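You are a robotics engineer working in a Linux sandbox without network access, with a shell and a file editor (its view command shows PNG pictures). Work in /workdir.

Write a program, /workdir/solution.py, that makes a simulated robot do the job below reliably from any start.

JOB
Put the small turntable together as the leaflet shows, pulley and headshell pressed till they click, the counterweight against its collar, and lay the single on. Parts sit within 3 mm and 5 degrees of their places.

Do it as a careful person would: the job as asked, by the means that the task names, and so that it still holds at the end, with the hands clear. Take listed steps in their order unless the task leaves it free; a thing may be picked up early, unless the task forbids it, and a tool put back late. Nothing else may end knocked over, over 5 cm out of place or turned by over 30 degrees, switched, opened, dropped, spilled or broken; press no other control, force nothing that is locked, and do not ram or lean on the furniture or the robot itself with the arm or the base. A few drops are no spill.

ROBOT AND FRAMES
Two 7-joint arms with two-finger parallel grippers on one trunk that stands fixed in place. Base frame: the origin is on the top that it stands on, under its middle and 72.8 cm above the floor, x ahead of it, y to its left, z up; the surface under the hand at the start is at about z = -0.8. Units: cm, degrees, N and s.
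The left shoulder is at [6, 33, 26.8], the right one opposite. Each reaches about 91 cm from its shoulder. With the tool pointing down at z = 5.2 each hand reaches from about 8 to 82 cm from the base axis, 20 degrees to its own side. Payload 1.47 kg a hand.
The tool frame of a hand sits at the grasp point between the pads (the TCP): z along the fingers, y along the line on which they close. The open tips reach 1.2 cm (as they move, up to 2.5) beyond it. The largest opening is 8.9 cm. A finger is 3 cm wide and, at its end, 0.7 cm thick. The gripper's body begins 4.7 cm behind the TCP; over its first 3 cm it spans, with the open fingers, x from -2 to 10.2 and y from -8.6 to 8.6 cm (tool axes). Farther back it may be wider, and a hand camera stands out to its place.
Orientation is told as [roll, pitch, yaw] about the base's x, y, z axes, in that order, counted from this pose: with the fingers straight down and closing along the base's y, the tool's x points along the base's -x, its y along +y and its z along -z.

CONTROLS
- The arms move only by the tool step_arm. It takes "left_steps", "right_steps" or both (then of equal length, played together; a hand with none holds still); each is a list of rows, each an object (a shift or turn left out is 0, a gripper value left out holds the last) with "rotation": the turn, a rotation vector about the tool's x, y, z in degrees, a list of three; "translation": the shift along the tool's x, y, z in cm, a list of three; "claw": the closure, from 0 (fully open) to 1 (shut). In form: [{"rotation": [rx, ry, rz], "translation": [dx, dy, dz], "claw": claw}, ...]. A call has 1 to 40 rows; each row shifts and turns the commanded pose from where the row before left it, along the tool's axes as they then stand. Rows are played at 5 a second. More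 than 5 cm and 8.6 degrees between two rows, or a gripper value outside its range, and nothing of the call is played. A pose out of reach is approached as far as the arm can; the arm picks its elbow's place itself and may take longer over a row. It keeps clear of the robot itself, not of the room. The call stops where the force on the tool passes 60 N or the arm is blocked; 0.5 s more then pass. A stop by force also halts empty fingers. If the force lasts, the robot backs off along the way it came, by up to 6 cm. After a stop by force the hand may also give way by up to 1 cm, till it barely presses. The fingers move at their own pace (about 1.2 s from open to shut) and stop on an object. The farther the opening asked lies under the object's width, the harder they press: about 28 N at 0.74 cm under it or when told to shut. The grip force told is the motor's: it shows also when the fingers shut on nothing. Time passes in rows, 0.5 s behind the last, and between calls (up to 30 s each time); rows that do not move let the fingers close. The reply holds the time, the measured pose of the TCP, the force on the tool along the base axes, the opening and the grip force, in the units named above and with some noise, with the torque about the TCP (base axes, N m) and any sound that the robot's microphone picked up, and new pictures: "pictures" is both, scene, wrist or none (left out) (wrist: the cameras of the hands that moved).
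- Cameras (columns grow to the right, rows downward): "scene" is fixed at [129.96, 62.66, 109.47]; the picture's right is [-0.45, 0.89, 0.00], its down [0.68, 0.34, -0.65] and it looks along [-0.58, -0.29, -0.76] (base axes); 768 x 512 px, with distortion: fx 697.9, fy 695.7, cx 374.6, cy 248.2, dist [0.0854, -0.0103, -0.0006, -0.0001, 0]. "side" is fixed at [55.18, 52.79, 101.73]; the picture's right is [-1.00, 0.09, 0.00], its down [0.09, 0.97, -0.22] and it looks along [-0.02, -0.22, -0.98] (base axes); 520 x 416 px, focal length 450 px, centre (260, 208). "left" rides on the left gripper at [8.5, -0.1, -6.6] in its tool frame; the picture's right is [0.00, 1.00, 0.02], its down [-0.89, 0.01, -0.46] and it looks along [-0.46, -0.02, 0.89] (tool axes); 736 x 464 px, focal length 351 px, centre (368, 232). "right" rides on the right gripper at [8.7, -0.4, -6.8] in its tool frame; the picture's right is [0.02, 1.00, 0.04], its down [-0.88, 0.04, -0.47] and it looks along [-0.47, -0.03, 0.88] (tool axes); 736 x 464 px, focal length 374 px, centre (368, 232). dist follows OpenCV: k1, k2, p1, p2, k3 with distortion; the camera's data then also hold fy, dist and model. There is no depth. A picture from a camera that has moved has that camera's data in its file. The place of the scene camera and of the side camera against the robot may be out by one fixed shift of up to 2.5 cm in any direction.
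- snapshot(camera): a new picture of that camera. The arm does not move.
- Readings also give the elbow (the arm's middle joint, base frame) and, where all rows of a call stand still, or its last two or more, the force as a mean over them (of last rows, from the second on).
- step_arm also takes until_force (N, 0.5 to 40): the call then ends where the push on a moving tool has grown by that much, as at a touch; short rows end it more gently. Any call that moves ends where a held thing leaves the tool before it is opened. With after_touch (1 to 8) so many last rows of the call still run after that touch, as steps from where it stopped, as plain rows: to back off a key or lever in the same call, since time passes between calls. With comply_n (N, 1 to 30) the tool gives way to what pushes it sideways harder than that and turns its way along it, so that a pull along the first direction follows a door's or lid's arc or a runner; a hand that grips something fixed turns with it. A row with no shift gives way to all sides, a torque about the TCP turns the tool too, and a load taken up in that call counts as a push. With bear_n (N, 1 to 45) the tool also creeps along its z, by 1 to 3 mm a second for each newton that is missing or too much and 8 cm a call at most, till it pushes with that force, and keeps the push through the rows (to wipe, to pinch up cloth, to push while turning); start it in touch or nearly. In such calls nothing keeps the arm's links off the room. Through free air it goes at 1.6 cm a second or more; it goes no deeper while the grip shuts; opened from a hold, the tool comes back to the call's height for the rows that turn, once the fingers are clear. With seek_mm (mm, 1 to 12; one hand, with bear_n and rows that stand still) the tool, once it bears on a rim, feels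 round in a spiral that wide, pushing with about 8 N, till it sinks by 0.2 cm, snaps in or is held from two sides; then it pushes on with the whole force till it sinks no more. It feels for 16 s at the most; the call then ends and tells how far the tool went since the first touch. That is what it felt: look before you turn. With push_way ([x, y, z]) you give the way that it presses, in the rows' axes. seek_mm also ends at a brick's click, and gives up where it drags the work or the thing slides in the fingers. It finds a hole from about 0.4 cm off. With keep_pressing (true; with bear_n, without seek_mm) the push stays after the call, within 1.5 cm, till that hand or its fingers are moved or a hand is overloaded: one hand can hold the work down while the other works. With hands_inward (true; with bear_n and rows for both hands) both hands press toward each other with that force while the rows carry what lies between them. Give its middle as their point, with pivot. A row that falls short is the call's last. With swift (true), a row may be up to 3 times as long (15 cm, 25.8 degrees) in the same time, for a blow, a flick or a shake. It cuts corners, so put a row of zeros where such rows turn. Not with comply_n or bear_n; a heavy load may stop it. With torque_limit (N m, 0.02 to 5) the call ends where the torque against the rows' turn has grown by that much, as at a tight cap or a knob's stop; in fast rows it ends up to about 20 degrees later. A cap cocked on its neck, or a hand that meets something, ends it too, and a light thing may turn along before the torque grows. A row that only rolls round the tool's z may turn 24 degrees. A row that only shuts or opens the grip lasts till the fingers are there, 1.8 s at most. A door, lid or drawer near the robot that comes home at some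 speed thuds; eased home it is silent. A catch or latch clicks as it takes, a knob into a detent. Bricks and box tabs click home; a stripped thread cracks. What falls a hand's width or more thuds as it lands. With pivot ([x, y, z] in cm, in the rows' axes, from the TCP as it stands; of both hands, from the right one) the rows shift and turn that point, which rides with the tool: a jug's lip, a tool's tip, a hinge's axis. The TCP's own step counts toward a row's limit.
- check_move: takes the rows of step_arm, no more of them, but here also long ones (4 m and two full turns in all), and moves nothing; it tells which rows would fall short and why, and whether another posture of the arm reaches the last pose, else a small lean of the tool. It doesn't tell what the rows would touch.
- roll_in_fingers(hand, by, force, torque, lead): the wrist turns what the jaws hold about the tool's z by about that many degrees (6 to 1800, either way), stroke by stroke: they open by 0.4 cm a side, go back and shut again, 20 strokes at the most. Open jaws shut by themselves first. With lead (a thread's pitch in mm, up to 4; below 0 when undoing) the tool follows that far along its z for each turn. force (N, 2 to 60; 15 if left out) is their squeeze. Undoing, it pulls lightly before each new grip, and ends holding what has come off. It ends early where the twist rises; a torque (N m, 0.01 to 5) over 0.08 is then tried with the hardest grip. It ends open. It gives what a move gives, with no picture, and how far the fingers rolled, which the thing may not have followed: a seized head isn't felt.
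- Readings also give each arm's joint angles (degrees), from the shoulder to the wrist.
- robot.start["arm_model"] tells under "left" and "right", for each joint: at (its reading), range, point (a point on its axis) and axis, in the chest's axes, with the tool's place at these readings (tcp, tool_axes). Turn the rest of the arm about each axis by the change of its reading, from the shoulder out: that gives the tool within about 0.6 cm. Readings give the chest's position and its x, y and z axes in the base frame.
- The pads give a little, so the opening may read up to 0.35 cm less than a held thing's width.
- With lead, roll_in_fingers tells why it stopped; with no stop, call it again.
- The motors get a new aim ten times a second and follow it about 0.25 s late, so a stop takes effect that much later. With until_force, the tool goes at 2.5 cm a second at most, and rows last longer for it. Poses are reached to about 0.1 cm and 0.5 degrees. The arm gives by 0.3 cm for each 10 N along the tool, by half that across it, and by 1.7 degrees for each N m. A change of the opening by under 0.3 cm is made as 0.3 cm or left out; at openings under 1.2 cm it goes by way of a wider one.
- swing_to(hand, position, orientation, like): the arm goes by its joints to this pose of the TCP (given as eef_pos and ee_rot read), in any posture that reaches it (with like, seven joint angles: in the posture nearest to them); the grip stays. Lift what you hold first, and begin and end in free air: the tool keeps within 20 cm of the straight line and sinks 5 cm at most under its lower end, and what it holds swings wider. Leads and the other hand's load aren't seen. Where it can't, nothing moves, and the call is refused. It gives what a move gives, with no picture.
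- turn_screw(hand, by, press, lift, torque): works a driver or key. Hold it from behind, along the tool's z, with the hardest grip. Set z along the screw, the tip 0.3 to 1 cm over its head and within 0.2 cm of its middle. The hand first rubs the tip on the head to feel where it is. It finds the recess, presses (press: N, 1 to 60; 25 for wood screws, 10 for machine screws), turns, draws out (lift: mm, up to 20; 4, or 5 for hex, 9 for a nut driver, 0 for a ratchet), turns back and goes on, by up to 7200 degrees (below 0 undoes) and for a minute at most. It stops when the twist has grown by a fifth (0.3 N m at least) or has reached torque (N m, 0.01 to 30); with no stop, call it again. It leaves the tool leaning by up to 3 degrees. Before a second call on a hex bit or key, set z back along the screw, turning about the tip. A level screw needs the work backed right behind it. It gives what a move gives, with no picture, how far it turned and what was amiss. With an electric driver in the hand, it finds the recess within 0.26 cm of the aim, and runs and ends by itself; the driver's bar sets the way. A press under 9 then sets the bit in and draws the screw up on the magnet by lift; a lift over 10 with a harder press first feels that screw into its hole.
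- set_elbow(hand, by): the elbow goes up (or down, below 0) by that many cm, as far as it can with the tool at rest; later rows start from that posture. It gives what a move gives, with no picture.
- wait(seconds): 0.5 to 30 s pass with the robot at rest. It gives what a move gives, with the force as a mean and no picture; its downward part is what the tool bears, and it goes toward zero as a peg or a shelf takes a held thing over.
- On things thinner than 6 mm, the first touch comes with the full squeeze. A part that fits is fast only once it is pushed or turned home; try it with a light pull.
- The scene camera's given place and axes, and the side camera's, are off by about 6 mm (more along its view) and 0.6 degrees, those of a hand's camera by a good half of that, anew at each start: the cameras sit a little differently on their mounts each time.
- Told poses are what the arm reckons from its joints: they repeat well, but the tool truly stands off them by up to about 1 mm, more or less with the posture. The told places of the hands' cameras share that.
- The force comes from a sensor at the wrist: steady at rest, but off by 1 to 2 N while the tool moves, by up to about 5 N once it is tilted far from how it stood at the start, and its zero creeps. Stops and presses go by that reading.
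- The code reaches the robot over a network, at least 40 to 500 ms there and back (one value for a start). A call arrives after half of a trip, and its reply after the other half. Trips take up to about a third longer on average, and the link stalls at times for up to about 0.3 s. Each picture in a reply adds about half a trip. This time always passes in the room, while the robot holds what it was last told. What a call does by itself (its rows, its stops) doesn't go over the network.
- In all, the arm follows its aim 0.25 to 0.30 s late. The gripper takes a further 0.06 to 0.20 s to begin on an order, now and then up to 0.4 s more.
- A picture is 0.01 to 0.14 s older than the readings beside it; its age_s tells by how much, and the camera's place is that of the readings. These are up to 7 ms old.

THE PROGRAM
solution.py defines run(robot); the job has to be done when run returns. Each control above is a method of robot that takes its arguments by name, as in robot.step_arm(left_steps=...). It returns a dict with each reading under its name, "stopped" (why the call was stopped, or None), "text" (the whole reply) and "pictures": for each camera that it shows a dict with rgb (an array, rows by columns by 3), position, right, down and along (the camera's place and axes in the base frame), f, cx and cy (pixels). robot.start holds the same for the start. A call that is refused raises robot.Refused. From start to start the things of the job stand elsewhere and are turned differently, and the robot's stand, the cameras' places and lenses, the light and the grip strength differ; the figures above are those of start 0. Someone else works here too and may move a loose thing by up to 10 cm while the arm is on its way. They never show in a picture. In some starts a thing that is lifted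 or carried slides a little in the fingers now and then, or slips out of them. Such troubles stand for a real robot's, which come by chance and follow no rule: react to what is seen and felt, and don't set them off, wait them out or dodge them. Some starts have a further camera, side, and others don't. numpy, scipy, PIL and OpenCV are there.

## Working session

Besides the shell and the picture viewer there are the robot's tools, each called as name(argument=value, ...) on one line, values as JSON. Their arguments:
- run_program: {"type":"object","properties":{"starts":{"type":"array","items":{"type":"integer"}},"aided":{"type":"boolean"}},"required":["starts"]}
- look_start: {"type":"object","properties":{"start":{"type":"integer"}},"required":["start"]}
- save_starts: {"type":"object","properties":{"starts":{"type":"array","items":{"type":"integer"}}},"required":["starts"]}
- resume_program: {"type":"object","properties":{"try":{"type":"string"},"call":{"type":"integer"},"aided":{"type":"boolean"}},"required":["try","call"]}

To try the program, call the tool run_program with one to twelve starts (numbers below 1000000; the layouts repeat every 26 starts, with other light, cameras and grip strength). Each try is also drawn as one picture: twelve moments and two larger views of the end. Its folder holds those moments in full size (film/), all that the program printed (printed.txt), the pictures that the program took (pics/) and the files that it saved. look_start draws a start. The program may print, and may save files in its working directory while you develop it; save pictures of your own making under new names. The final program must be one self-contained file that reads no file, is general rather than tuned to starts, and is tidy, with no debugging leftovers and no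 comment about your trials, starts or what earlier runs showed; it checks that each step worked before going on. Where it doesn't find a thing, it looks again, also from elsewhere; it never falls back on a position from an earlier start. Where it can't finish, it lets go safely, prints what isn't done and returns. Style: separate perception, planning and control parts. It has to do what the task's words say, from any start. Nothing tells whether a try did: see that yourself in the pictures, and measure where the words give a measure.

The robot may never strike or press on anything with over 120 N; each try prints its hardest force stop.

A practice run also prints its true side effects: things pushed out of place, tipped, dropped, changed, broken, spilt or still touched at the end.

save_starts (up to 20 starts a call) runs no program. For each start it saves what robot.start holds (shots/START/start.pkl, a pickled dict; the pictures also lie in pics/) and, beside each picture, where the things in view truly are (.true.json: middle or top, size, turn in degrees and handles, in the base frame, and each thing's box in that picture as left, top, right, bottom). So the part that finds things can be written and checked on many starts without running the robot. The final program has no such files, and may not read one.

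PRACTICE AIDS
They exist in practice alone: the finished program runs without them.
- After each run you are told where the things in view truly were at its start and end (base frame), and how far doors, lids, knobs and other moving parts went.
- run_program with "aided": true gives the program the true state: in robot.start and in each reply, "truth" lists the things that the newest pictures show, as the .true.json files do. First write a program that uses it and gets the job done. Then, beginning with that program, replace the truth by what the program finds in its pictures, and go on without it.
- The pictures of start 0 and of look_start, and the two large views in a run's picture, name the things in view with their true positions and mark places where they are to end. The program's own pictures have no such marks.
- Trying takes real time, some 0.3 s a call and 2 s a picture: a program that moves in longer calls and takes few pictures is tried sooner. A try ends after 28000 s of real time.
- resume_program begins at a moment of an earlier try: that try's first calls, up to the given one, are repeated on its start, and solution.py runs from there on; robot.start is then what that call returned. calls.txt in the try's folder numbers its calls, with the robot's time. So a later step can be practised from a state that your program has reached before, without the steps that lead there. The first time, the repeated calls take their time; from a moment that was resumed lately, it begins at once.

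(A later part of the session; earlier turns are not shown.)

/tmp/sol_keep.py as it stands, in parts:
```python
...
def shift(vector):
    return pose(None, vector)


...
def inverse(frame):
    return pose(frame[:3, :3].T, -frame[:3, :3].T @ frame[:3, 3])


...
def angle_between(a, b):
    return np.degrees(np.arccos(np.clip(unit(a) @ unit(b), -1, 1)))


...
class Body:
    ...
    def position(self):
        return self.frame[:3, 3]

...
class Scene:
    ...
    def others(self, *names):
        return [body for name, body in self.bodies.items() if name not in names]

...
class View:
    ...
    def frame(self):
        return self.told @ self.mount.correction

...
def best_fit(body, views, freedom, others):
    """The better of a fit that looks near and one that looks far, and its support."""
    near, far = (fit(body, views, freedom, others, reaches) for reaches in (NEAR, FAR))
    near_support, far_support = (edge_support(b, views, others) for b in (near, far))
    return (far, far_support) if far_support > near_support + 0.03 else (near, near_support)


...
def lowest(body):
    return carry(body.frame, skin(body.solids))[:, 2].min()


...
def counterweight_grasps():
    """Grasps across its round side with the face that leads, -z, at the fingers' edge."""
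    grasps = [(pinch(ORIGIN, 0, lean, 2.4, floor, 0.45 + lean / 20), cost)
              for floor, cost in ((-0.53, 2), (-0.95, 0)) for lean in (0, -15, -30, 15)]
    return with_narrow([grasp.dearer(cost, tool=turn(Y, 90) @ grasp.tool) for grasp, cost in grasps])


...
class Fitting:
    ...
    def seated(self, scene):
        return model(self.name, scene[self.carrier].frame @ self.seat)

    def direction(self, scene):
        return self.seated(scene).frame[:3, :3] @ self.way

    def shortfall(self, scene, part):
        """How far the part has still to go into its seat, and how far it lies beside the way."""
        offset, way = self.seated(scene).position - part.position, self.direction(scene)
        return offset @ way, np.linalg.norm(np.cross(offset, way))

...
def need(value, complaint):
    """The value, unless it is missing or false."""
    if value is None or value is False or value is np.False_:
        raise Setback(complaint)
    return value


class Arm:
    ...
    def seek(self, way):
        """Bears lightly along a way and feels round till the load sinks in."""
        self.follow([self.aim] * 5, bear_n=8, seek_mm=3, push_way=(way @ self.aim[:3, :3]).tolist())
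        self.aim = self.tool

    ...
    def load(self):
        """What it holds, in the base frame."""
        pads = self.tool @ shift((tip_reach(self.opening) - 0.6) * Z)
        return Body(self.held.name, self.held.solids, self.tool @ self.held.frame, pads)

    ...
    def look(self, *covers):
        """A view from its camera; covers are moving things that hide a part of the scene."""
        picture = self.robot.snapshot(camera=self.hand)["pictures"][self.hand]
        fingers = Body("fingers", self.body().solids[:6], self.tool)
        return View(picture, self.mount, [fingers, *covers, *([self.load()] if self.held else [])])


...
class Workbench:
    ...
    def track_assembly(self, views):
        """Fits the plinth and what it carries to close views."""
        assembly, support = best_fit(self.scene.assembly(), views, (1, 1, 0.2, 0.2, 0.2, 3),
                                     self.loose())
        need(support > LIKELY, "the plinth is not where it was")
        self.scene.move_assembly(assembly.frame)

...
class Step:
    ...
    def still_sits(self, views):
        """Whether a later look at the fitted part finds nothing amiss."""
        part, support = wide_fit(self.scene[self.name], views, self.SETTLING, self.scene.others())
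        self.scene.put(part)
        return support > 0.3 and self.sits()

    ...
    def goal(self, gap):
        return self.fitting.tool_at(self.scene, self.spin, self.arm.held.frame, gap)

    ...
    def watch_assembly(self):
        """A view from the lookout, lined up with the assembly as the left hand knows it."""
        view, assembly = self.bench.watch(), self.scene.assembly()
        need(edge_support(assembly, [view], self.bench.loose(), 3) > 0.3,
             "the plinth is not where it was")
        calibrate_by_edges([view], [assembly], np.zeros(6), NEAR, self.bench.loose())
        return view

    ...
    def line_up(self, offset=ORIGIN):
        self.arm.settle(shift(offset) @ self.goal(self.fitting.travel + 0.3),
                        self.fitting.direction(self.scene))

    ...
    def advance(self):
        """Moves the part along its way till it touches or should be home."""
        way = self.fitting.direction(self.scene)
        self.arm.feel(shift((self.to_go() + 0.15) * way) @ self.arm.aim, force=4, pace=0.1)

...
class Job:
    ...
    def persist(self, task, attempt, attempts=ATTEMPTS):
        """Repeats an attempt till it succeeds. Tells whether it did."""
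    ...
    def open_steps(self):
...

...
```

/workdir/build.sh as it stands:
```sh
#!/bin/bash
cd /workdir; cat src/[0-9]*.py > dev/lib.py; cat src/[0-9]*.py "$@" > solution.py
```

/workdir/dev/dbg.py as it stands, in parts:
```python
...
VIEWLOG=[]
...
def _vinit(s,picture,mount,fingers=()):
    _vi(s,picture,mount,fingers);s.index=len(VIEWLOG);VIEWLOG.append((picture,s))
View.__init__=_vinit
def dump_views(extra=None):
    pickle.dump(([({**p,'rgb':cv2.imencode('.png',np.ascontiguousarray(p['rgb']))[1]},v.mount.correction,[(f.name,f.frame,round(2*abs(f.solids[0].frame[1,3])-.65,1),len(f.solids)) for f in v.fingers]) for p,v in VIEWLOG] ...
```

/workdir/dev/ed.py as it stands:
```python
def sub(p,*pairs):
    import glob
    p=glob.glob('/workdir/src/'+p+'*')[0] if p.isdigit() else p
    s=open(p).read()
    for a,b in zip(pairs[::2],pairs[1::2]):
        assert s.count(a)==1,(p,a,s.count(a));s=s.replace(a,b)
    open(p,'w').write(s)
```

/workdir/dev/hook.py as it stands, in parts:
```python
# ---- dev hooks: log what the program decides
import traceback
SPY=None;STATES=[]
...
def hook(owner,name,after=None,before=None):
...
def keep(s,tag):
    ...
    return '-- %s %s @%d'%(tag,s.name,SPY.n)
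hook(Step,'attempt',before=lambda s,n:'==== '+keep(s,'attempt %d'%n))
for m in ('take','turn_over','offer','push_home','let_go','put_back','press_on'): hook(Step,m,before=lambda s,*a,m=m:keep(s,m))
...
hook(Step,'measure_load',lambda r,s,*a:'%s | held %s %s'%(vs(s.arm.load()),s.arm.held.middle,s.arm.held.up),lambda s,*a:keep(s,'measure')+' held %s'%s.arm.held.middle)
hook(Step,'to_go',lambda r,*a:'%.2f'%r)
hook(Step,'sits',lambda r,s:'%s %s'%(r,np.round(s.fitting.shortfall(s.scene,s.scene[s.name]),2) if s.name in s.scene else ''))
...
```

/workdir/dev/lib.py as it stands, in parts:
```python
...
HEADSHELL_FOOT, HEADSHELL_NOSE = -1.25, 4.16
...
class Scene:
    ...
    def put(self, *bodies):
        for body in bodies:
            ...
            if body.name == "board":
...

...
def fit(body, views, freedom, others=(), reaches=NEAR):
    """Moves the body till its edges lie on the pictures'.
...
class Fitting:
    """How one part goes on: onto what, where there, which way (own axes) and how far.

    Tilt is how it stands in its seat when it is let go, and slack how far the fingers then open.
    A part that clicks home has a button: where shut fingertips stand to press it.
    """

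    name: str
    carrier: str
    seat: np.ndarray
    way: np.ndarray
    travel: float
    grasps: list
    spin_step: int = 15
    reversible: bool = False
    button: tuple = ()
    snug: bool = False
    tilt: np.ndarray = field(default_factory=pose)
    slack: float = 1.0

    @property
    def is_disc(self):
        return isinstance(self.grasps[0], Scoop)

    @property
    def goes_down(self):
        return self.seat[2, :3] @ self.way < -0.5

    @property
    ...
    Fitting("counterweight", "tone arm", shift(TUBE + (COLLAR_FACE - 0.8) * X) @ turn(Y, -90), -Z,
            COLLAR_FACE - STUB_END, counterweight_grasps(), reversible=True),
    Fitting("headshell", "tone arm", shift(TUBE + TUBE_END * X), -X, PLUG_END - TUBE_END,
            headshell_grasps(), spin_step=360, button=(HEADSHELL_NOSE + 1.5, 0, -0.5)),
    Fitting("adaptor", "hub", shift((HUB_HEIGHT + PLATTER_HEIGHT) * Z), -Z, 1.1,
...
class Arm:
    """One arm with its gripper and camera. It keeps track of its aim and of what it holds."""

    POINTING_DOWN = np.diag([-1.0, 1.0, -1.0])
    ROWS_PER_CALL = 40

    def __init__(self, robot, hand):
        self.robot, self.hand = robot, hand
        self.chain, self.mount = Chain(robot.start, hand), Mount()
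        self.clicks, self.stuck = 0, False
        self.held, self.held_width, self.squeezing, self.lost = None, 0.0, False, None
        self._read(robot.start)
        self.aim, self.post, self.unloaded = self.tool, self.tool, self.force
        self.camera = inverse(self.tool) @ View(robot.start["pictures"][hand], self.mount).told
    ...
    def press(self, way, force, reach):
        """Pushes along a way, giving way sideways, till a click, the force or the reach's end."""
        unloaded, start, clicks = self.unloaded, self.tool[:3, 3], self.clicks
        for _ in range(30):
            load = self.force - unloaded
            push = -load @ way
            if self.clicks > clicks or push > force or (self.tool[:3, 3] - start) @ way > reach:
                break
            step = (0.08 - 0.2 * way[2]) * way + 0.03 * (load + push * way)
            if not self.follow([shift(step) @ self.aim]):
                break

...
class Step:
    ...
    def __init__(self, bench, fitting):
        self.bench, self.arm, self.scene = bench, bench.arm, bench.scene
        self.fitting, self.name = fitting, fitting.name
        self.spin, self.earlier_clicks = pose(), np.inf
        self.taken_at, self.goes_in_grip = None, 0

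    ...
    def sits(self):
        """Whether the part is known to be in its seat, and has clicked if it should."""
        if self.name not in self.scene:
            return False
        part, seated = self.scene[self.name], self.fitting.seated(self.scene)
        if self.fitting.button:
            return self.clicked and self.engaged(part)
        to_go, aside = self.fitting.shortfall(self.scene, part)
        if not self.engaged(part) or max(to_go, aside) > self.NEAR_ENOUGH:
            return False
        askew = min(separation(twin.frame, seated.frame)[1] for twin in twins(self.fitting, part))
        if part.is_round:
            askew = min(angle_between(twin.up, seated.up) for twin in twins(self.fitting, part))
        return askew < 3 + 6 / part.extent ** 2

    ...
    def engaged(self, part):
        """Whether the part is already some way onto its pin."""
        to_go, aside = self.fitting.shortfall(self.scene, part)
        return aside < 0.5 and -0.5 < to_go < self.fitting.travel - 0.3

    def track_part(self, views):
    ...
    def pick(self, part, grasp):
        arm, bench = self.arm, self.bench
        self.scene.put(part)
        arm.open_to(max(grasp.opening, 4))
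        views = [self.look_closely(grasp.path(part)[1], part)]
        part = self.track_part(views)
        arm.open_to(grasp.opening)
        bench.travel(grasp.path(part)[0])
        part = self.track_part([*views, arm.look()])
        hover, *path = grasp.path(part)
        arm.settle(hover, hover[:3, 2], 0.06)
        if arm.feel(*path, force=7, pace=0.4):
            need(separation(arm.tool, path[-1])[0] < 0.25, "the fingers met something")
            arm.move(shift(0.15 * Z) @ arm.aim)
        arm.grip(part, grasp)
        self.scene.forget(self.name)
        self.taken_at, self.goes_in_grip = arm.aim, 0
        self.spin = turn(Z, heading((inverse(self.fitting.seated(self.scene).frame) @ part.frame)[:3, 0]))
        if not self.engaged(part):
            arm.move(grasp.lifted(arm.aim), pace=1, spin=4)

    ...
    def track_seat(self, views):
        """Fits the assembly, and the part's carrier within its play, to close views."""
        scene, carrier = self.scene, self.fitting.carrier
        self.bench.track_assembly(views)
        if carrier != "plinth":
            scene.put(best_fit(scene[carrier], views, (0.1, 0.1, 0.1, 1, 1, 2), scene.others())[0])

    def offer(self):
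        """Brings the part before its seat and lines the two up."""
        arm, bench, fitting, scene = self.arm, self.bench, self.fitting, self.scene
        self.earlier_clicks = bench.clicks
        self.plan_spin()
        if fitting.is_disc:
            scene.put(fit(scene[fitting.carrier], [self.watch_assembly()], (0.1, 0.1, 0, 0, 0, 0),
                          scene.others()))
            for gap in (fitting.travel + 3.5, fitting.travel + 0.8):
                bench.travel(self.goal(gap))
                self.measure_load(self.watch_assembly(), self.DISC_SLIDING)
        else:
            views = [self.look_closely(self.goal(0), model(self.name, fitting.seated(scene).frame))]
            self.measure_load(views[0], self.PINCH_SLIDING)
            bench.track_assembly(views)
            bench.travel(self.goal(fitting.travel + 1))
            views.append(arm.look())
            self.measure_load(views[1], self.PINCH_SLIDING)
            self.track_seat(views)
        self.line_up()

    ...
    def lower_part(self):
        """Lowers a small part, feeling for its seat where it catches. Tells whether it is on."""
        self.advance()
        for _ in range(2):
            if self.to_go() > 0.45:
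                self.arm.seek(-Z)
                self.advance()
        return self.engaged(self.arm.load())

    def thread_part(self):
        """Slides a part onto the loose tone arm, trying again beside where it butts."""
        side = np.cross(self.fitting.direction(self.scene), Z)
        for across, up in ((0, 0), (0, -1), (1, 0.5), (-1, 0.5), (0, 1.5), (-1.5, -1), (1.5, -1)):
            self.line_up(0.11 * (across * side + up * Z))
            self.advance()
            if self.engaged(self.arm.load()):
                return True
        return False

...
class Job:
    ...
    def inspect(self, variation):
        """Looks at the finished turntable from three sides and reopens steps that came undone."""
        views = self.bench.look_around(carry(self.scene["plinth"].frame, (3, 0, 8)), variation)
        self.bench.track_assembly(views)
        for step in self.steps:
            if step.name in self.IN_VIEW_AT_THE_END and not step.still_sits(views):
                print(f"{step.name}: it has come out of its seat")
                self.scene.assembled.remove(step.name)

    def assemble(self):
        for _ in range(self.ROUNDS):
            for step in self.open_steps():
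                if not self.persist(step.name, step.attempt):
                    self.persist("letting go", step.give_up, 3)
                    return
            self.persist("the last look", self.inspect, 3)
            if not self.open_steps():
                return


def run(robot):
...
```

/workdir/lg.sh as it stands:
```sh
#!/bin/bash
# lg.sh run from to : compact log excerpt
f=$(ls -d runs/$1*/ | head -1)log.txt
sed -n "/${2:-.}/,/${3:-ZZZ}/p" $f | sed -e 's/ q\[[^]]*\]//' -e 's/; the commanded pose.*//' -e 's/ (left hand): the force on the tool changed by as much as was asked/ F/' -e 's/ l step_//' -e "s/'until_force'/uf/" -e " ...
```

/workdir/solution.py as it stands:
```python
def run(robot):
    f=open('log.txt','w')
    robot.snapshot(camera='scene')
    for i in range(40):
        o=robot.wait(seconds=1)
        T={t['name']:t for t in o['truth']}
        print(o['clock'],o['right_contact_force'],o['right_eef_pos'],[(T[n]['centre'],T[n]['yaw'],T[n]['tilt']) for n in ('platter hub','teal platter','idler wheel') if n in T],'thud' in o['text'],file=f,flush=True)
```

```bash
cd /workdir && grep -h '^!!' runs/02[5-9]*/log.txt runs/033*/log.txt | sort | uniq -c | sort -rn | head -30; cat src/47*.py
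```

```text
     10 !! The turntable is put together.
      9 !! headshell: there is no way to press it
      7 !! single: it is not to be seen
      7 !! headshell: there is no way on
      3 !! no pose is in reach
      3 !! idler: it is not where it was
      2 !! tone arm: the arm fell short
      2 !! single: it is not to be seen in its seat
      2 !! headshell: it did not go on
      1 !! width 2.68 [0. 0. 0.]
      1 !! tone arm: it did not go on
      1 !! tone arm: dropped on purpose
      1 !! single: the arm fell short
      1 !! single: dropped on purpose
      1 !! single {'name': 'vinyl single', 'centre': [34.2, 19.0, 4.3], 'size': [17.5, 17.5, 0.2], 'yaw': -76.0, 'tilt': 4, 'foot_top_z': [3.6, 5.1]}
      1 !! platter: the fingers met something
      1 !! platter: dropped on purpose
      1 !! moved 0.52 {'name': 'vinyl single', 'centre': [31.7, 16.0, 10.0], 'size': [17.5, 17.5, 0.2], 'yaw': -68.0, 'tilt': 47, 'foot_top_z': [1.0, 18.9]}
      1 !! lifted 0.52 {'name': 'vinyl single', 'centre': [31.7, 16.1, 10.0], 'size': [17.5, 17.5, 0.2], 'yaw': -68.0, 'tilt': 47, 'foot_top_z': [1.1, 18.9]}
      1 !! idler: it does not sit
      1 !! headshell: the right hand cannot reach the plinth
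      1 !! headshell: the plinth is not where it was
      1 !! headshell: the arm fell short
      1 !! headshell: it is not where it was
      1 !! headshell: it is not to be seen
      1 !! headshell: dropped on purpose
      1 !! counterweight: it is not where it was
      1 !! counterweight: dropped on purpose
      1 !! adaptor: dropped on purpose
      1 !! Not fitted: single.
def slant_cost(tool):
    return (angle_between(tool[:3, 2], -Z) / 60) ** 2


def plan_placing(chain, obstacles, scene, fitting, held, width):
    """How to spin the part, held at a pose in the tool, in its seat, and what that costs."""

    def effort(spin):
        path = [fitting.tool_at(scene, spin, held, gap) for gap in (fitting.travel + 1, 1, 0)]
        path.append(path[-1] @ shift(-4 * Z))
        crowds_right_arm = max(path[0][1, 2], 0) if fitting.needs_steadying else 0
        return pose_cost(chain, obstacles, path, width + fitting.slack) + 12 * crowds_right_arm

    return cheapest([(slant_cost(fitting.tool_at(scene, spin, held, 0)), spin)
                     for spin in fitting.spins], effort)


def twins(fitting, part):
    """The part in all the frames in which it looks the same."""
    frame = part.frame
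    if part.is_round:
        frame = frame @ turn(Z, heading(frame[2, :3]))
    flips = [turn(X, 180, part.solids[0].frame[:3, 3])] if fitting.reversible else []
    return [part.at(frame @ flip @ spin) for flip in [pose(), *flips] for spin in fitting.spins]


def grasp_cost(chain, obstacles, part, grasp):
    """How awkward it is to take the part so. It is judged a little above where it seems to lie."""
    sunk = -obstacles.gaps(carry(part.frame, skin(part.solids)), 1).min()
    path = [shift(np.clip(sunk + 0.05, 0, 0.25) * Z) @ tool for tool in grasp.path(part)]
    crowding = obstacles.crowding(hand_skin(grasp.width), path[-1:])
    if crowding == np.inf:
        return np.inf
    return crowding / 3 + pose_cost(chain, obstacles, [*path, grasp.lifted(path[-1])], grasp.opening)


def plan_picking(chain, obstacles, scene, fitting):
    """The twin of the part and the grasp that serve best both to take it and to fit it."""

    @lru_cache(maxsize=None)
    def placing_cost(grasp):
        return plan_placing(chain, obstacles, scene, fitting, inverse(grasp.tool), grasp.width)[1]

    def effort(option):
        cost = grasp_cost(chain, obstacles, *option)
        return cost if cost == np.inf else cost + placing_cost(option[1])

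    return cheapest([(grasp.cost + slant_cost(part.frame @ grasp.tool), (part, grasp))
                     for part in twins(fitting, scene[fitting.name]) for grasp in fitting.grasps],
                    effort)[0]


def free_spots(board, known):
    """The few places on the board that have most room round them."""

    def clutter(spot):
        points = level_grid(spot, 6, 1).reshape(-1, 3)
        raised = floor_under(points, known)[0] > spot[2] + 0.2
        return (raised @ np.exp(-np.linalg.norm(points - spot, axis=1) / 2)
                + np.linalg.norm(spot - board.position) / 50)

    return sorted(carry(board.frame, list(product(range(-24, 25, 4), (4, 8, 11), [0]))),
                  key=clutter)[:4]


def crosswise_pinches(fitting, part):
    """Pinches about a level line across a small part: a change of lean then turns it over."""
    middle, across, width = part.middle, Y, fitting.grasps[0].width
    if part.name == "headshell":
        middle, across, width = carry(part.frame, HEADSHELL_NOSE / 2 * X), X, HEADSHELL_NOSE
    lines = [twin.frame[:3, :3] @ across for twin in twins(fitting, part)]
    sides = {round(heading(line) + side) % 360 for line in lines if abs(line[2]) < 0.2
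             for side in (90, 270)}
    grasps = [pinch(middle, side, lean, width, lowest(part) + 0.12, aside)
              for side, lean, aside in product(sides, (-55, -35, -15, 0, 12, 22), (-0.8, 0, 0.8))]
    return [grasp for grasp in grasps
            if carry(inverse(grasp.tool), middle)[2] < tip_reach(width) - 0.2]


def tube_pinches(part):
    """Pinches across the tone arm's tube or stub: a roll about the tube then stands it up."""
    along, grasps = part.frame[:3, 0], []
    for place, side, roll, depth in product((-3.3, 3, 5.5, 8), (0, 180), range(-30, 31, 15),
                                            (0.7, 0.4)):
        point = carry(part.frame, TUBE + place * X)
        grasp = pinch(point, heading(along) + side, 0, 0.75, point[2] - depth)
        grasps.append(grasp.dearer(abs(place - 3) / 5, tool=turn(along, roll, point) @ grasp.tool))
    return grasps


def turning_means(fitting, part):
    """Grasps of a part that lies amiss, and tilts of the hand with which it may be laid down."""
    if part.name == "tone arm":
        grasps, leans, rolls = tube_pinches(part), (-20, 0, 20), range(-60, 61, 15)
    else:
        grasps, leans, rolls = crosswise_pinches(fitting, part), (-60, -45, -20, 0, 22), [0]
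    return (with_narrow([replace(grasp, tool=inverse(part.frame) @ grasp.tool) for grasp in grasps]),
            [turn(X, roll) @ tool_pose(ORIGIN, 0, lean) for lean, roll in product(leans, rolls)])


def plan_turning(chain, obstacles, scene, fitting):
    """A grasp of a part that lies amiss, and a tool pose that lays it down better, in the open."""
    if fitting.is_disc:
        return None
    part = scene[fitting.name]
    grasps, tilts = turning_means(fitting, part)
    spots = free_spots(scene["board"], scene.others(part.name))

    def laying(grasp, tilt, spot=ORIGIN, side=0):
        tool = turn(Z, side) @ tilts[tilt]
        turned = part.at(tool @ inverse(grasp.tool))
        bottom = min(lowest(turned), carry(tool, hand_skin(grasp.opening))[:, 2].min())
        move = shift(spot - (*turned.middle[:2], bottom - 0.3))
        return move @ tool, turned.at(move @ turned.frame)

    def shortcoming(grasp, tilt):
        tool, turned = laying(grasp, tilt)
        amiss = abs(angle_between(turned.up, Z) - angle_between(fitting.seat[:3, 2], Z))
        return grasp.cost + slant_cost(tool) / 2 + amiss / 5 + 3 * lowest(turned)

    def awkwardness(grasp, tool, turned):
        crowding = obstacles.crowding(skin(part.solids), [shift(0.5 * Z) @ turned.frame])
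        return crowding + pose_cost(chain, obstacles, [tool, tool @ shift(-4 * Z)], grasp.opening)

    @lru_cache(maxsize=None)
    def place(grasp, tilt):
        return cheapest([(rank, laying(grasp, tilt, spot, side)) for rank, spot in enumerate(spots)
                         for side in range(0, 360, 30)], lambda pair: awkwardness(grasp, *pair))

    def effort(option):
        cost = grasp_cost(chain, obstacles, part, option[0])
        return cost if cost == np.inf else (cost + place(*option)[1]) / 4

    options = [min(((shortcoming(grasp, tilt), (grasp, tilt)) for tilt in range(len(tilts))),
                   key=lambda pair: pair[0]) for grasp in grasps]
    best, _ = cheapest(options, effort)
    return best and (best[0], place(*best)[0][0])


def plan_upright(chain, obstacles, tool, point):
    """A pose, turned as little from the tool's as is easy, with shut fingertips at a point."""
    options = [((swing / 90) ** 2, tool_pose(point + tip_reach(0) * Z, heading(tool[:3, 0]) + swing))
               for swing in range(-180, 180, 20)]
    return cheapest(options, lambda goal: pose_cost(chain, obstacles, [goal], 0))[0]


def plan_pressing(chain, obstacles, tool, scene, fitting):
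    """A pose in which shut fingers press a part: downward with their tips, else with their edge."""
    button, way = carry(fitting.seated(scene).frame, fitting.button), fitting.direction(scene)
    if fitting.goes_down:
        return plan_upright(chain, obstacles, tool, button)
    options = [(swing / 45 + (roll / 15) ** 2,
                shift(button) @ turn(way, roll) @ tool_pose(tip_reach(0) * Z, heading(way) + swing))
               for swing, roll in product((0, 180), range(-40, 41, 10))]
    return cheapest(options, lambda goal: pose_cost(
        chain, obstacles, [shift(8 * Z - 2 * way) @ goal, goal, shift(0.7 * way) @ goal], 0))[0]


def plan_steadying(chain, obstacles, plinth, other_arm):
    """A pose in which shut fingers bear on the deck, with the arm well clear of the other one.

    Near the tone arm is best, as a push along it then has little leverage to turn the plinth.
    """

    def effort(tool):
        path = [tool @ shift(-back * Z) for back in (1.5, 4, 7)]
        cost = pose_cost(chain, obstacles, path, 0)
        if cost == np.inf:
            return cost
        joints = chain.posture(path[0])
        links = np.concatenate([np.linspace(*link, 8) for goal in path
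                                for link in chain.links(chain.solve(goal, joints))])
        room = min(obstacles.gaps(links, 20).min() - chain.LINK_RADIUS,
                   *(other_arm.distance(carry(goal, hand_skin(0))).min() for goal in path))
        return cost + 20 / room ** 2 if room > 1 else np.inf

    options = []
    spots = [(x, side * y, DECK) for x, y in ((-9, 8), (-4, 8.8), (2.5, 8), (5, 7.5))
             for side in (-1, 1)]
    for spot, side in product(spots, range(0, 360, 30)):
        for lean, way in [(0, 0), *product((15, 33), range(0, 360, 45))]:
            tool = turn(toward(way), lean) @ tool_pose(tip_reach(0) * Z, side)
            options.append(((lean / 25) ** 2 + ((ARM_POST[0] - spot[0]) / 10) ** 4,
                            shift(carry(plinth.frame, spot)) @ tool))
    return cheapest(options, effort)[0]
```

```bash
cd /workdir && grep -n "def extent" -A6 src/10*.py; grep -n "def is_round" -A5 src/10*.py; grep -n "def best_fit" -A45 src/20*.py; cat dev/off.py dev/resume.py dev/mkres.py
```

```text
148:    def extent(self):
149-        """Half the length of its longest solid."""
150-        return max(solid.half.max() for solid in self.solids)
151-
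152-    @property
153-    def is_round(self):
154-        """Whether it looks the same however it is spun about its z."""
153:    def is_round(self):
154-        """Whether it looks the same however it is spun about its z."""
155-        return all(isinstance(solid, Rod) and np.abs(solid.frame[:2, 2:]).max() < 1e-6
156-                   for solid in self.solids)
157-
158-    def at(self, frame):
213:def best_fit(body, views, freedom, others):
214-    """The better of a fit that looks near and one that looks far, and its support."""
215-    near, far = (fit(body, views, freedom, others, reaches) for reaches in (NEAR, FAR))
216-    near_support, far_support = (edge_support(b, views, others) for b in (near, far))
217-    return (far, far_support) if far_support > near_support + 0.03 else (near, near_support)
218-
219-
220-def wide_fit(body, views, freedom, others):
221-    """Like best_fit; where that finds little, it also sets out from poses round about."""
222-    best = best_fit(body, views, freedom, others)
223-    for amount, twist in product((-1.5, 1.5, -3, 3), np.diag(freedom)):
224-        if best[1] < SURE and (twist > (0.2, 0.2, 0.2, 1.5, 1.5, 1.5)).any():
225-            trial = best_fit(nudged(body, amount * twist), views, freedom, others)
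226-            best = trial if trial[1] > best[1] + 0.05 else best
227-    return best
228-
229-
230-def calibrate_by_texture(views):
231-    """Corrects the views' shared mount so that the rays to matched spots meet."""
232-    sift, matcher = cv2.SIFT_create(1500, contrastThreshold=0.02), cv2.BFMatcher()
233-    spots = [sift.detectAndCompute(cv2.cvtColor(v.rgb, cv2.COLOR_RGB2GRAY), None) for v in views]
234-    pairs = np.array([(i, j, *spots[i][0][best.queryIdx].pt, *spots[j][0][best.trainIdx].pt)
235-                      for i, j in combinations(range(len(views)), 2)
236-                      if min(len(spots[i][0]), len(spots[j][0])) > 1
237-                      for best, second in matcher.knnMatch(spots[i][1], spots[j][1], k=2)
238-                      if best.distance < 0.7 * second.distance]).reshape(-1, 6)
239-    told = np.array([view.told for view in views])
240-
241-    def misses(twist, pairs):
242-        frames, ends = told @ twisted(twist), []
243-        for index, pixels in ((pairs[:, 0], pairs[:, 2:4]), (pairs[:, 1], pairs[:, 4:])):
244-            frame = frames[index.astype(int)]
245-            local = np.c_[(pixels - 0.25 - views[0].centre) / views[0].focal, np.ones(len(pairs))]
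246-            ends.append((frame[:, :3, 3], np.einsum("nij,nj->ni", frame[:, :3, :3], unit(local))))
247-        (eye_a, a), (eye_b, b) = ends
248-        base = eye_b - eye_a
249-        lever = np.sqrt((np.cross(a, base) ** 2 + np.cross(b, base) ** 2).sum(1) + 1e-9)
250-        return np.r_[views[0].focal[0] * (np.cross(a, b) * base).sum(1) / lever, twist]
251-
252-    moved = np.linalg.norm(pairs[:, 2:4] - pairs[:, 4:], axis=1) > 3
253-    pairs = pairs[moved & (np.abs(misses(np.zeros(6), pairs)[:-6]) < 15)]
254-    twist = np.zeros(6)
255-    for loss, width in (("soft_l1", 1.0), ("cauchy", 0.5)):
256-        twist = least_squares(misses, twist, args=(pairs,), loss=loss, f_scale=width).x
257-    views[0].mount.correction = twisted(twist)
258-
import sys;sys.path.insert(0,'/workdir/dev')
from lib import *
import pickle,json,glob,time
from viz import overlay,fit_dims
from rect import tile,rect
exec(open('/workdir/dev/dbg.py').read().split('VIEWLOG=[]')[0])
STARTS=sorted(int(p.split('/')[-2]) for p in glob.glob('/workdir/shots/*/start.pkl'))
def truth(s):
    T={}
    for f in glob.glob(f'/workdir/shots/{s}/pics/*.true.json'):
        for t in json.load(open(f))['things']: T[t['name']]=t
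    return T
def load(s):
    return pickle.load(open(f'/workdir/shots/{s}/start.pkl','rb')),from_truth(truth(s).values())
def views_of(run,mount=None):
    f=glob.glob(f'/workdir/runs/{run}*/log.pkl')[0];V,extra=pickle.load(open(f,'rb'));out=[]
    for p,c,fs in V:
        m=mount or Mount()
        if not mount: m.correction=c
        if not isinstance(p['rgb'],np.ndarray) or p['rgb'].ndim<3: p['rgb']=cv2.imdecode(np.asarray(p['rgb']),1)
        out.append(View(p,m,[Body(n,hand_solids(o)[:k],fr) if n in('fingers','hand') else model(n,fr) for n,fr,o,k in fs]))
    return out,extra
SURVEYS=(0,27,2,3,31,6,58,7,8,9,11,38)
def survey_of(s):
    m=Mount();raw,_=pickle.load(open(f'/workdir/runs/009_start{s}/log.pkl','rb'))
    V=[View({**p,'rgb':cv2.imdecode(p['rgb'],1)},m,[Body(n,hand_solids(o)[:k],fr) for n,fr,o,k in fs]) for p,c,fs in raw[-9:-1]]
    m.correction,bs=pickle.load(open('/workdir/dev/survey.pkl','rb'))[s];S=Scene();S.put(*[model(*b) for b in bs])
    m.deck=np.median(hues(np.concatenate([main_colours(S["plinth"],v) for v in V])),0);return V,S
def state_of(run,tag,name,nth=0):
    V,ST=views_of(run);st=[s for s in ST if s[1].startswith(tag) and s[2]==name][nth]
    S=Scene();S.put(*[model(n,f) for n,f in st[3] if n!='table']);S.assembled=st[4]
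    start=pickle.load(open('/workdir/shots/0/start.pkl','rb'))
    class A: pass
    a=A();a.n=st[0];a.held=st[5] and model(*st[5]);a.aim,a.tool,a.corr,a.deck,a.rcorr,a.rtool=st[6:12]
    a.chain=Chain(start,'left');a.rchain=Chain(start,'right');a.V=V;a.S=S
    a.obst=lambda *ig:Obstacles([model('mast',pose()),model('pillar',shift((6,33,0))),*S.others(*ig),Body('hand',hand_solids(8.9),a.rtool),model('leaflet',S['board'].frame)])
    return a
def why(a,name,part,grasp):
    bodies=[*a.S.others(name),Body('hand',hand_solids(8.9),a.rtool),model('leaflet',a.S['board'].frame)]
    path=grasp.path(part)
    g=min((min(Obstacles([b]).gaps(carry(f,hand_skin(grasp.opening)),2).min() for f in path),b.name) for b in bodies)
    q=a.chain.posture(path[0])
    return '%s %.2f q%s %s'%(g[1],g[0],None if q is None else q.round().astype(int),'' if q is None else round(a.chain.trace(path,q),1))
def resumed(robot):
    robot.start={**robot.wait(seconds=0.5),'arm_model':AM,'pictures':{h:robot.snapshot(camera=h)['pictures'][h] for h in('left','right')}}
    b=Workbench(robot);A=np.array
    b.scene.put(*[model(n,A(f)) for n,f in ST[3] if n!='table']);b.scene.assembled=ST[4]
    if ST[5]: b.arm.held,b.arm.held_width=model(ST[5][0],A(ST[5][1])),b.arm.opening
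    b.arm.aim=A(ST[6]);b.arm.mount.correction=A(ST[8]);b.arm.mount.deck=A(ST[9]);b.lookout.mount.correction=A(ST[10])
    b.arm.post=plan_viewpoint(b.arm.chain,b.arm.camera,b.obstacles(wary=True),carry(b.scene['board'].frame,(-27,9,0)),31,70,0)
    return b
def run(robot):
    j=Job(resumed(robot))
    for s in j.steps: s.earlier_clicks=-1 if s.name in j.scene.assembled else 0
    j.assemble()
import sys,pickle,glob,numpy as np
run,tag,name=sys.argv[1:4];nth=int(sys.argv[4]) if len(sys.argv)>4 else 0
ST=pickle.load(open(glob.glob(f'/workdir/runs/{run}*/log.pkl')[0],'rb'))[1]
st=[s for s in ST if s[1].startswith(tag) and s[2]==name][nth]
def L(x):
    if isinstance(x,np.ndarray): return x.tolist()
    if isinstance(x,(list,tuple)): return [L(y) for y in x]
    return x
am=pickle.load(open('/workdir/shots/0/start.pkl','rb'))['arm_model']
open('/workdir/dev/state.py','w').write('ST=%r\nAM=%r\n'%(L(st),am));print('call',st[0])
```

```bash
cd /workdir && cp -r src /tmp/src_ctx7 && python3 - <<'E'
exec(open('dev/ed.py').read())
sub('dev/dbg.py',"VIEWLOG.append((picture,s))","VIEWLOG.append(({**picture,'rgb':cv2.imencode('.png',np.ascontiguousarray(picture['rgb']))[1]},mount,list(fingers)))",
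"[({**p,'rgb':cv2.imencode('.png',np.ascontiguousarray(p['rgb']))[1]},v.mount.correction,[(f.name,f.frame,round(2*abs(f.solids[0].frame[1,3])-.65,1),len(f.solids)) for f in v.fingers]) for p,v in VIEWLOG]",
"[(p,m.correction,[(f.name,f.frame,round(2*abs(f.solids[0].frame[1,3])-.65,1),len(f.solids)) for f in fs]) for p,m,fs in VIEWLOG]")
sub('dev/hook.py',"import traceback","import traceback,resource","lambda s,n:'==== '+keep(s,'attempt %d'%n))","lambda s,n:'==== '+keep(s,'attempt %d'%n)+' rss %d'%(resource.getrusage(0).ru_maxrss/1024))",
"hook(Step,'to_go'","hook(Step,'reckoned_rise',lambda r,*a:'%.2f'%r)\nhook(Step,'to_go'")
sub('60','''    ROWS_PER_CALL = 40
''','''    ROWS_PER_CALL, STIFFNESS = 40, 14.0
''',
"step = (0.08 - 0.2 * way[2]) * way + 0.03 * (load + push * way)",
"step = np.clip(force - push, 1.2, 4) / self.STIFFNESS * way + 0.03 * (load + push * way)")
sub('45','''    A part that clicks home has a button: where shut fingertips stand to press it.
''','''    A part that clicks home has a button: where shut fingertips stand to press it.
    One that goes on sideways does so at a known height over the board.
''',
'''    slack: float = 1.0
''','''    slack: float = 1.0
    height: float = None
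''',
"counterweight_grasps(), reversible=True),","counterweight_grasps(), reversible=True, height=9.17),",
"button=(HEADSHELL_NOSE + 1.5, 0, -0.5)),","button=(HEADSHELL_NOSE + 1.5, 0, -0.5), height=9.27),")
sub('80',"self.taken_at, self.goes_in_grip = None, 0","self.taken_at, self.as_it_lay, self.goes_in_grip = None, None, 0",
"max(to_go, aside) > self.NEAR_ENOUGH","max(abs(to_go), aside) > self.NEAR_ENOUGH",
'''        """Whether the part is already some way onto its pin."""
        to_go, aside = self.fitting.shortfall(self.scene, part)
        return aside < 0.5 and -0.5 < to_go < self.fitting.travel - 0.3
''','''        """Whether the part is in line with its seat and already some way onto its pin."""
        to_go, aside = self.fitting.shortfall(self.scene, part)
        swing = angle_between(part.frame[:3, 0], self.fitting.seated(self.scene).frame[:3, 0])
        return (aside < 0.5 and -0.5 < to_go < self.fitting.travel - 0.3
                and (part.is_round or swing * part.extent < 22))
''',
'''        self.taken_at, self.goes_in_grip = arm.aim, 0
''','''        self.taken_at, self.goes_in_grip = arm.aim, 0
        grounding = shift((self.scene["board"].position[2] - lowest(part)) * Z)
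        self.as_it_lay = inverse(arm.tool) @ grounding @ part.frame
''',
'''        scene, carrier = self.scene, self.fitting.carrier
        self.bench.track_assembly(views)
        if carrier != "plinth":
            scene.put(best_fit(scene[carrier], views, (0.1, 0.1, 0.1, 1, 1, 2), scene.others())[0])
''','''        self.bench.track_assembly(views)
        if self.fitting.carrier != "plinth":
            self.track_carrier(views, (0.1, 0.1, 0.1, 1, 1, 2))

    def track_carrier(self, views, play):
        name = self.fitting.carrier
        carrier, support = best_fit(self.scene[name], views, play, self.scene.others())
        need(support > 0.2, f"the {name} is not in its seat")
        self.scene.put(carrier)
''',
'''            scene.put(fit(scene[fitting.carrier], [self.watch_assembly()], (0.1, 0.1, 0, 0, 0, 0),
                          scene.others()))
''','''            self.track_carrier([self.watch_assembly()], (0.1, 0.1, 0, 0, 0, 0))
''',
'''                self.arm.seek(-Z)
                self.advance()
        return''','''                self.arm.seek(-Z)
                self.advance()
        if self.fitting.shortfall(self.scene, self.arm.load())[1] > self.NEAR_ENOUGH:
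            self.bench.track_assembly([self.arm.look()])
        return''',
'''    def thread_part(self):
        """Slides a part onto the loose tone arm, trying again beside where it butts."""
        side = np.cross(self.fitting.direction(self.scene), Z)
        for across, up in ((0, 0), (0, -1), (1, 0.5), (-1, 0.5), (0, 1.5), (-1.5, -1), (1.5, -1)):
            self.line_up(0.11 * (across * side + up * Z))
''','''    def reckoned_rise(self):
        """How much higher than it looks the seat is for a part freshly taken off the board."""
        height = (self.goal(self.fitting.travel) @ self.as_it_lay - self.scene["board"].frame)[2, 3]
        rise = self.fitting.height - height
        return rise if abs(rise) < 0.45 and not self.goes_in_grip else 0

    def thread_part(self):
        """Slides a part onto the loose tone arm, trying again beside where it butts."""
        side, rise = np.cross(self.fitting.direction(self.scene), Z), self.reckoned_rise()
        for across, up in ((0, 0), (1, 0), (-1, 0), (0, -1), (0, 1), (0, -2), (0, 2), (2, 0), (-2, 0)):
            self.line_up(0.11 * (across * side + up * Z) + rise * Z)
''',
'''        """Looks at the finished turntable from three sides and reopens steps that came undone."""''',
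'''        """Looks at the turntable from three sides and reopens steps that came undone."""''',
'''            if step.name in self.IN_VIEW_AT_THE_END and not step.still_sits(views):''',
'''            if (step.name in self.IN_VIEW_AT_THE_END and step.name in self.scene.assembled
                    and not step.still_sits(views)):''',
'''                    return
            self.persist("the last look", self.inspect, 3)
            if not self.open_steps():
                return
''','''                    break
            left_over = self.open_steps()
            self.persist("the last look", self.inspect, 3)
            if self.open_steps() == left_over:
                return
''')
E
./build.sh dev/dbg.py dev/hook.py; python3 -c "import solution"; grep -h "^sits" runs/033*/log.txt | sort | awk '{print $2,$3,$4,$5}' | grep True | tr -d '[]' | sort -k2 -g | head -8
```

```text
True -0.28 0.05 
True -0.21 0.02 
True -0.16 0.12 
True -0.14 0.03 
True -0.14 0.06 
True -0.13 0.09 
True -0.12 0.07 
True -0.1 0.08 
```

run_program(starts=[56], aided=true)

```text
start 56: the program ran to its end; ended at 558 s after 339 calls; force stops 0; side effects: none; picture: runs/035_start56/film.png
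truly, at the start (base frame, cm): turntable plinth middle [56.7, 17.8, 5.4], turned -169.0 degrees; idler wheel middle [74.4, 38.0, 1.0], turned 31.0 degrees; platter hub middle [81.9, 37.3, 3.1], turned 143.0 degrees; teal platter middle [34.4, 15.8, 3.2], turned 117.0 degrees; tone arm middle [21.9, 19.2, 4.6], turned -173.0 degrees; counterweight middle [45.9, 32.3, 1.7], turned -173.0 degrees; centre adaptor middle [67.9, 35.2, 1.2], turned -29.0 degrees; vinyl single middle [84.1, 21.4, 3.1], turned 29.0 degrees; motor pulley middle [61.0, 37.3, 1.2], turned -143.0 degrees; headshell middle [37.5, 32.7, 1.6], turned 55.0 degrees; leaflet middle [62.3, -9.3, 12.9], turned -167.0 degrees; red work board middle [58.0, 22.4, 2.9], turned -173.0 degrees
truly, at the end (base frame, cm): turntable plinth middle [56.6, 17.7, 5.4], turned -169.0 degrees; idler wheel middle [63.0, 21.4, 6.9], turned 99.0 degrees; platter hub middle [60.1, 18.4, 7.3], turned 160.0 degrees; teal platter middle [60.1, 18.4, 8.3], turned 118.0 degrees; tone arm middle [47.8, 13.8, 8.8], turned -169.0 degrees; counterweight middle [49.0, 7.4, 9.7], turned -169.0 degrees; centre adaptor middle [60.1, 18.5, 9.5], turned -54.0 degrees; vinyl single middle [60.1, 18.5, 8.9], turned -28.0 degrees; motor pulley middle [64.5, 23.1, 6.8], turned -27.0 degrees; headshell middle [45.3, 22.8, 9.6], turned -169.0 degrees; red work board middle [58.0, 22.3, 2.9], turned -173.0 degrees; leaflet middle [62.3, -9.3, 12.9], turned -167.0 degrees
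The turntable is put together.
```

```bash
cd /workdir && grep "^====\|^!!\|^reckon" runs/035*/log.txt; W=170 ./lg.sh 035 "^-- push_home counterw" "==== .*adaptor" | grep -v "^best_fit\|^wide" | awk '/push_home/{p=1} /let_go/{p=0} /press_on/{p=1} p'
```

```text
==== -- attempt 0 pulley @26 rss 240
==== -- attempt 0 idler @64 rss 240
==== -- attempt 0 hub @92 rss 240
==== -- attempt 0 platter @116 rss 240
==== -- attempt 0 tone arm @149 rss 240
==== -- attempt 0 counterweight @180 rss 240
reckoned_rise: 0.02 
==== -- attempt 0 headshell @211 rss 240
reckoned_rise: -0.25 
==== -- attempt 0 adaptor @268 rss 240
==== -- attempt 0 single @295 rss 240
==== -- inspect single @332
!! The turntable is put together.
-- push_home counterweight @202
  #203 329.6 3  p[49.72,4.21,11.85] r[-0.2,-15.3,-78.1] F[0.3,0.1,-0.3] w2.4 
reckoned_rise: 0.02 
  #204 330.4 1  p[49.72,4.21,11.85] r[-0.2,-15.3,-78.1] F[0.4,0.0,-0.3] w2.4 
  #205 331.4 1  p[49.63,4.29,11.95] r[-0.2,-15.3,-78.5] F[0.4,0.1,-0.2] w2.4 
to_go: 2.64 
  ~ counterweight [49.5, 4.9, 9.7] -> [48.9, 7.6, 9.8] -169.0 91
  #206 338.0 30 {uf: 4} p[49.05,6.93,12.03] r[-0.2,-15.4,-78.7] F[0.4,-2.8,-0.2] w2.4 
to_go: -0.06 
  #207 338.9 1  p[49.04,6.94,12.05] r[-0.1,-15.5,-78.7] F[1.4,-4.2,-0.4] w2.4 
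to_go: -0.07 
  #208 339.9 2  p[49.01,6.94,12.15] r[-0.1,-15.5,-78.7] F[1.4,-2.2,-0.5] w2.4 
-- push_home headshell @234
  #235 379.5 3  p[45.99,23.4,11.83] r[0.2,17.2,99.8] F[0.5,0.3,-0.2] w1.61 
reckoned_rise: -0.25 
  #236 380.4 1  p[46.0,23.34,11.6] r[0.2,17.3,99.9] F[0.7,0.5,0.1] w1.61 
to_go: 1.10 
  ~ headshell [45.2, 23.9, 9.6] -> [45.3, 23.0, 9.5] -170.0 92
  #237 383.7 15 {uf: 4} p[46.16,22.51,11.55] r[0.2,17.2,99.8] F[0.1,2.2,0.0] w1.61 stopped in row 14 F
to_go: 0.26 
  #238 384.5 1  p[46.13,22.49,11.54] r[0.2,17.1,99.9] F[0.0,3.8,0.2] w1.61 
  #239 385.4 1  p[46.16,22.47,11.59] r[0.3,16.9,100.0] F[-0.4,5.4,-0.2] w1.61 
  #240 401.5 r step_ 1  p[52.69,-8.33,35.19] r[39.1,40.6,-40.9] F[-2.6,0.1,-0.7] w0.0 
  #241 406.4 r step_ 21  p[54.76,7.76,13.77] r[-14.5,-4.1,-149.5] F[-0.5,-0.6,-0.7] w0.0 
  ~ platter [60.1, 18.5, 8.3] -> [60.1, 18.5, 8.6] 120.0 1
  #242 407.6 r step_ 3  p[54.77,7.77,13.83] r[-14.5,-4.0,-149.6] F[-0.4,-0.6,-1.0] w0.0 
  ~ platter [60.1, 18.5, 8.6] -> [60.1, 18.4, 8.3] 120.0 0
  #243 412.4 r step_ 22 {uf: 4} p[53.61,9.03,7.36] r[-14.5,-4.0,-149.5] F[-0.8,-0.7,-0.2] w0.0 stopped in row 21 (right hand): the force on the tool changed by as much as
  #244 413.2 r step_ 1  p[53.62,9.02,7.35] r[-14.5,-3.8,-149.6] F[-1.2,-1.4,3.7] w0.0 
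  #245 414.0 r step_ 1  p[53.62,9.02,7.35] r[-14.6,-3.7,-149.6] F[-2.7,-2.7,7.1] w0.0 
  #246 414.8 r step_ 1  p[53.61,9.01,7.34] r[-14.6,-3.5,-149.5] F[-3.5,-3.5,10.8] w0.0 
  #247 415.6 r step_ 1  p[53.61,9.0,7.33] r[-14.7,-3.2,-149.5] F[-4.5,-3.1,14.6] w0.0 
  #248 416.4 r step_ 1  p[53.6,9.0,7.33] r[-14.7,-2.9,-149.5] F[-5.0,-4.2,18.7] w0.0 
  #249 417.2 r step_ 1  p[53.58,8.98,7.31] r[-14.8,-2.5,-149.5] F[-3.5,-2.6,21.0] w0.0 
  #250 418.1 r step_ 1  p[53.58,8.98,7.31] r[-14.8,-2.3,-149.5] F[-3.7,-3.0,23.2] w0.0 
  #251 418.9 r step_ 1  p[53.58,8.94,7.29] r[-14.8,-2.0,-149.5] F[-4.4,-3.6,27.3] w0.0 
  #252 419.7 r step_ 1  p[53.57,8.93,7.28] r[-14.8,-1.6,-149.5] F[-2.7,-2.7,30.3] w0.0 
  #253 420.5 r step_ 1  p[53.56,8.92,7.27] r[-14.9,-1.3,-149.5] F[-3.7,-3.7,34.2] w0.0 
  #254 421.3 r step_ 1  p[53.55,8.92,7.26] r[-15.0,-1.1,-149.5] F[-2.3,-1.1,33.2] w0.0 
  #255 422.1 r step_ 1  p[53.55,8.91,7.26] r[-15.0,-1.0,-149.5] F[-3.0,-1.7,34.5] w0.0 
to_go: 0.22 
  #256 423.0 1  p[46.19,22.38,11.55] r[0.3,16.6,100.2] F[-0.8,5.9,0.0] w1.61 
  #257 423.8 1  p[46.2,22.35,11.55] r[0.4,16.4,100.4] F[-2.1,10.2,1.2] w1.61 
  #258 424.6 1  p[46.21,22.33,11.54] r[0.5,16.2,100.6] F[-3.5,14.7,2.4] w1.61 
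  #259 425.4 1  p[46.19,22.25,11.64] r[0.4,16.1,100.8] F[-3.0,19.8,1.6] w1.61 
  #260 426.2 1  p[46.21,22.18,11.63] r[0.6,15.9,100.9] F[-5.4,22.8,2.2] w1.61 heard: snap
  #261 427.8 5  p[46.18,22.22,11.59] r[0.7,15.6,101.0] F[1.6,-2.1,-0.8] w1.61 
  #262 430.3 r step_ 9  p[54.87,7.71,13.8] r[-14.6,-3.9,-149.6] F[-0.2,-0.6,-0.6] w0.0 
  #263 435.2 r step_ 21  p[52.7,-8.49,35.17] r[39.4,40.3,-41.0] F[-2.2,-0.1,-0.7] w0.0 
  #264 437.2 r step_ 1  p[52.7,-8.42,35.11] r[39.4,40.3,-40.7] F[-2.5,0.1,-0.8] w8.89 
  #265 438.0 1  p[46.17,22.24,11.57] r[0.7,15.7,101.0] F[1.7,-2.9,-0.4] w1.61 
```

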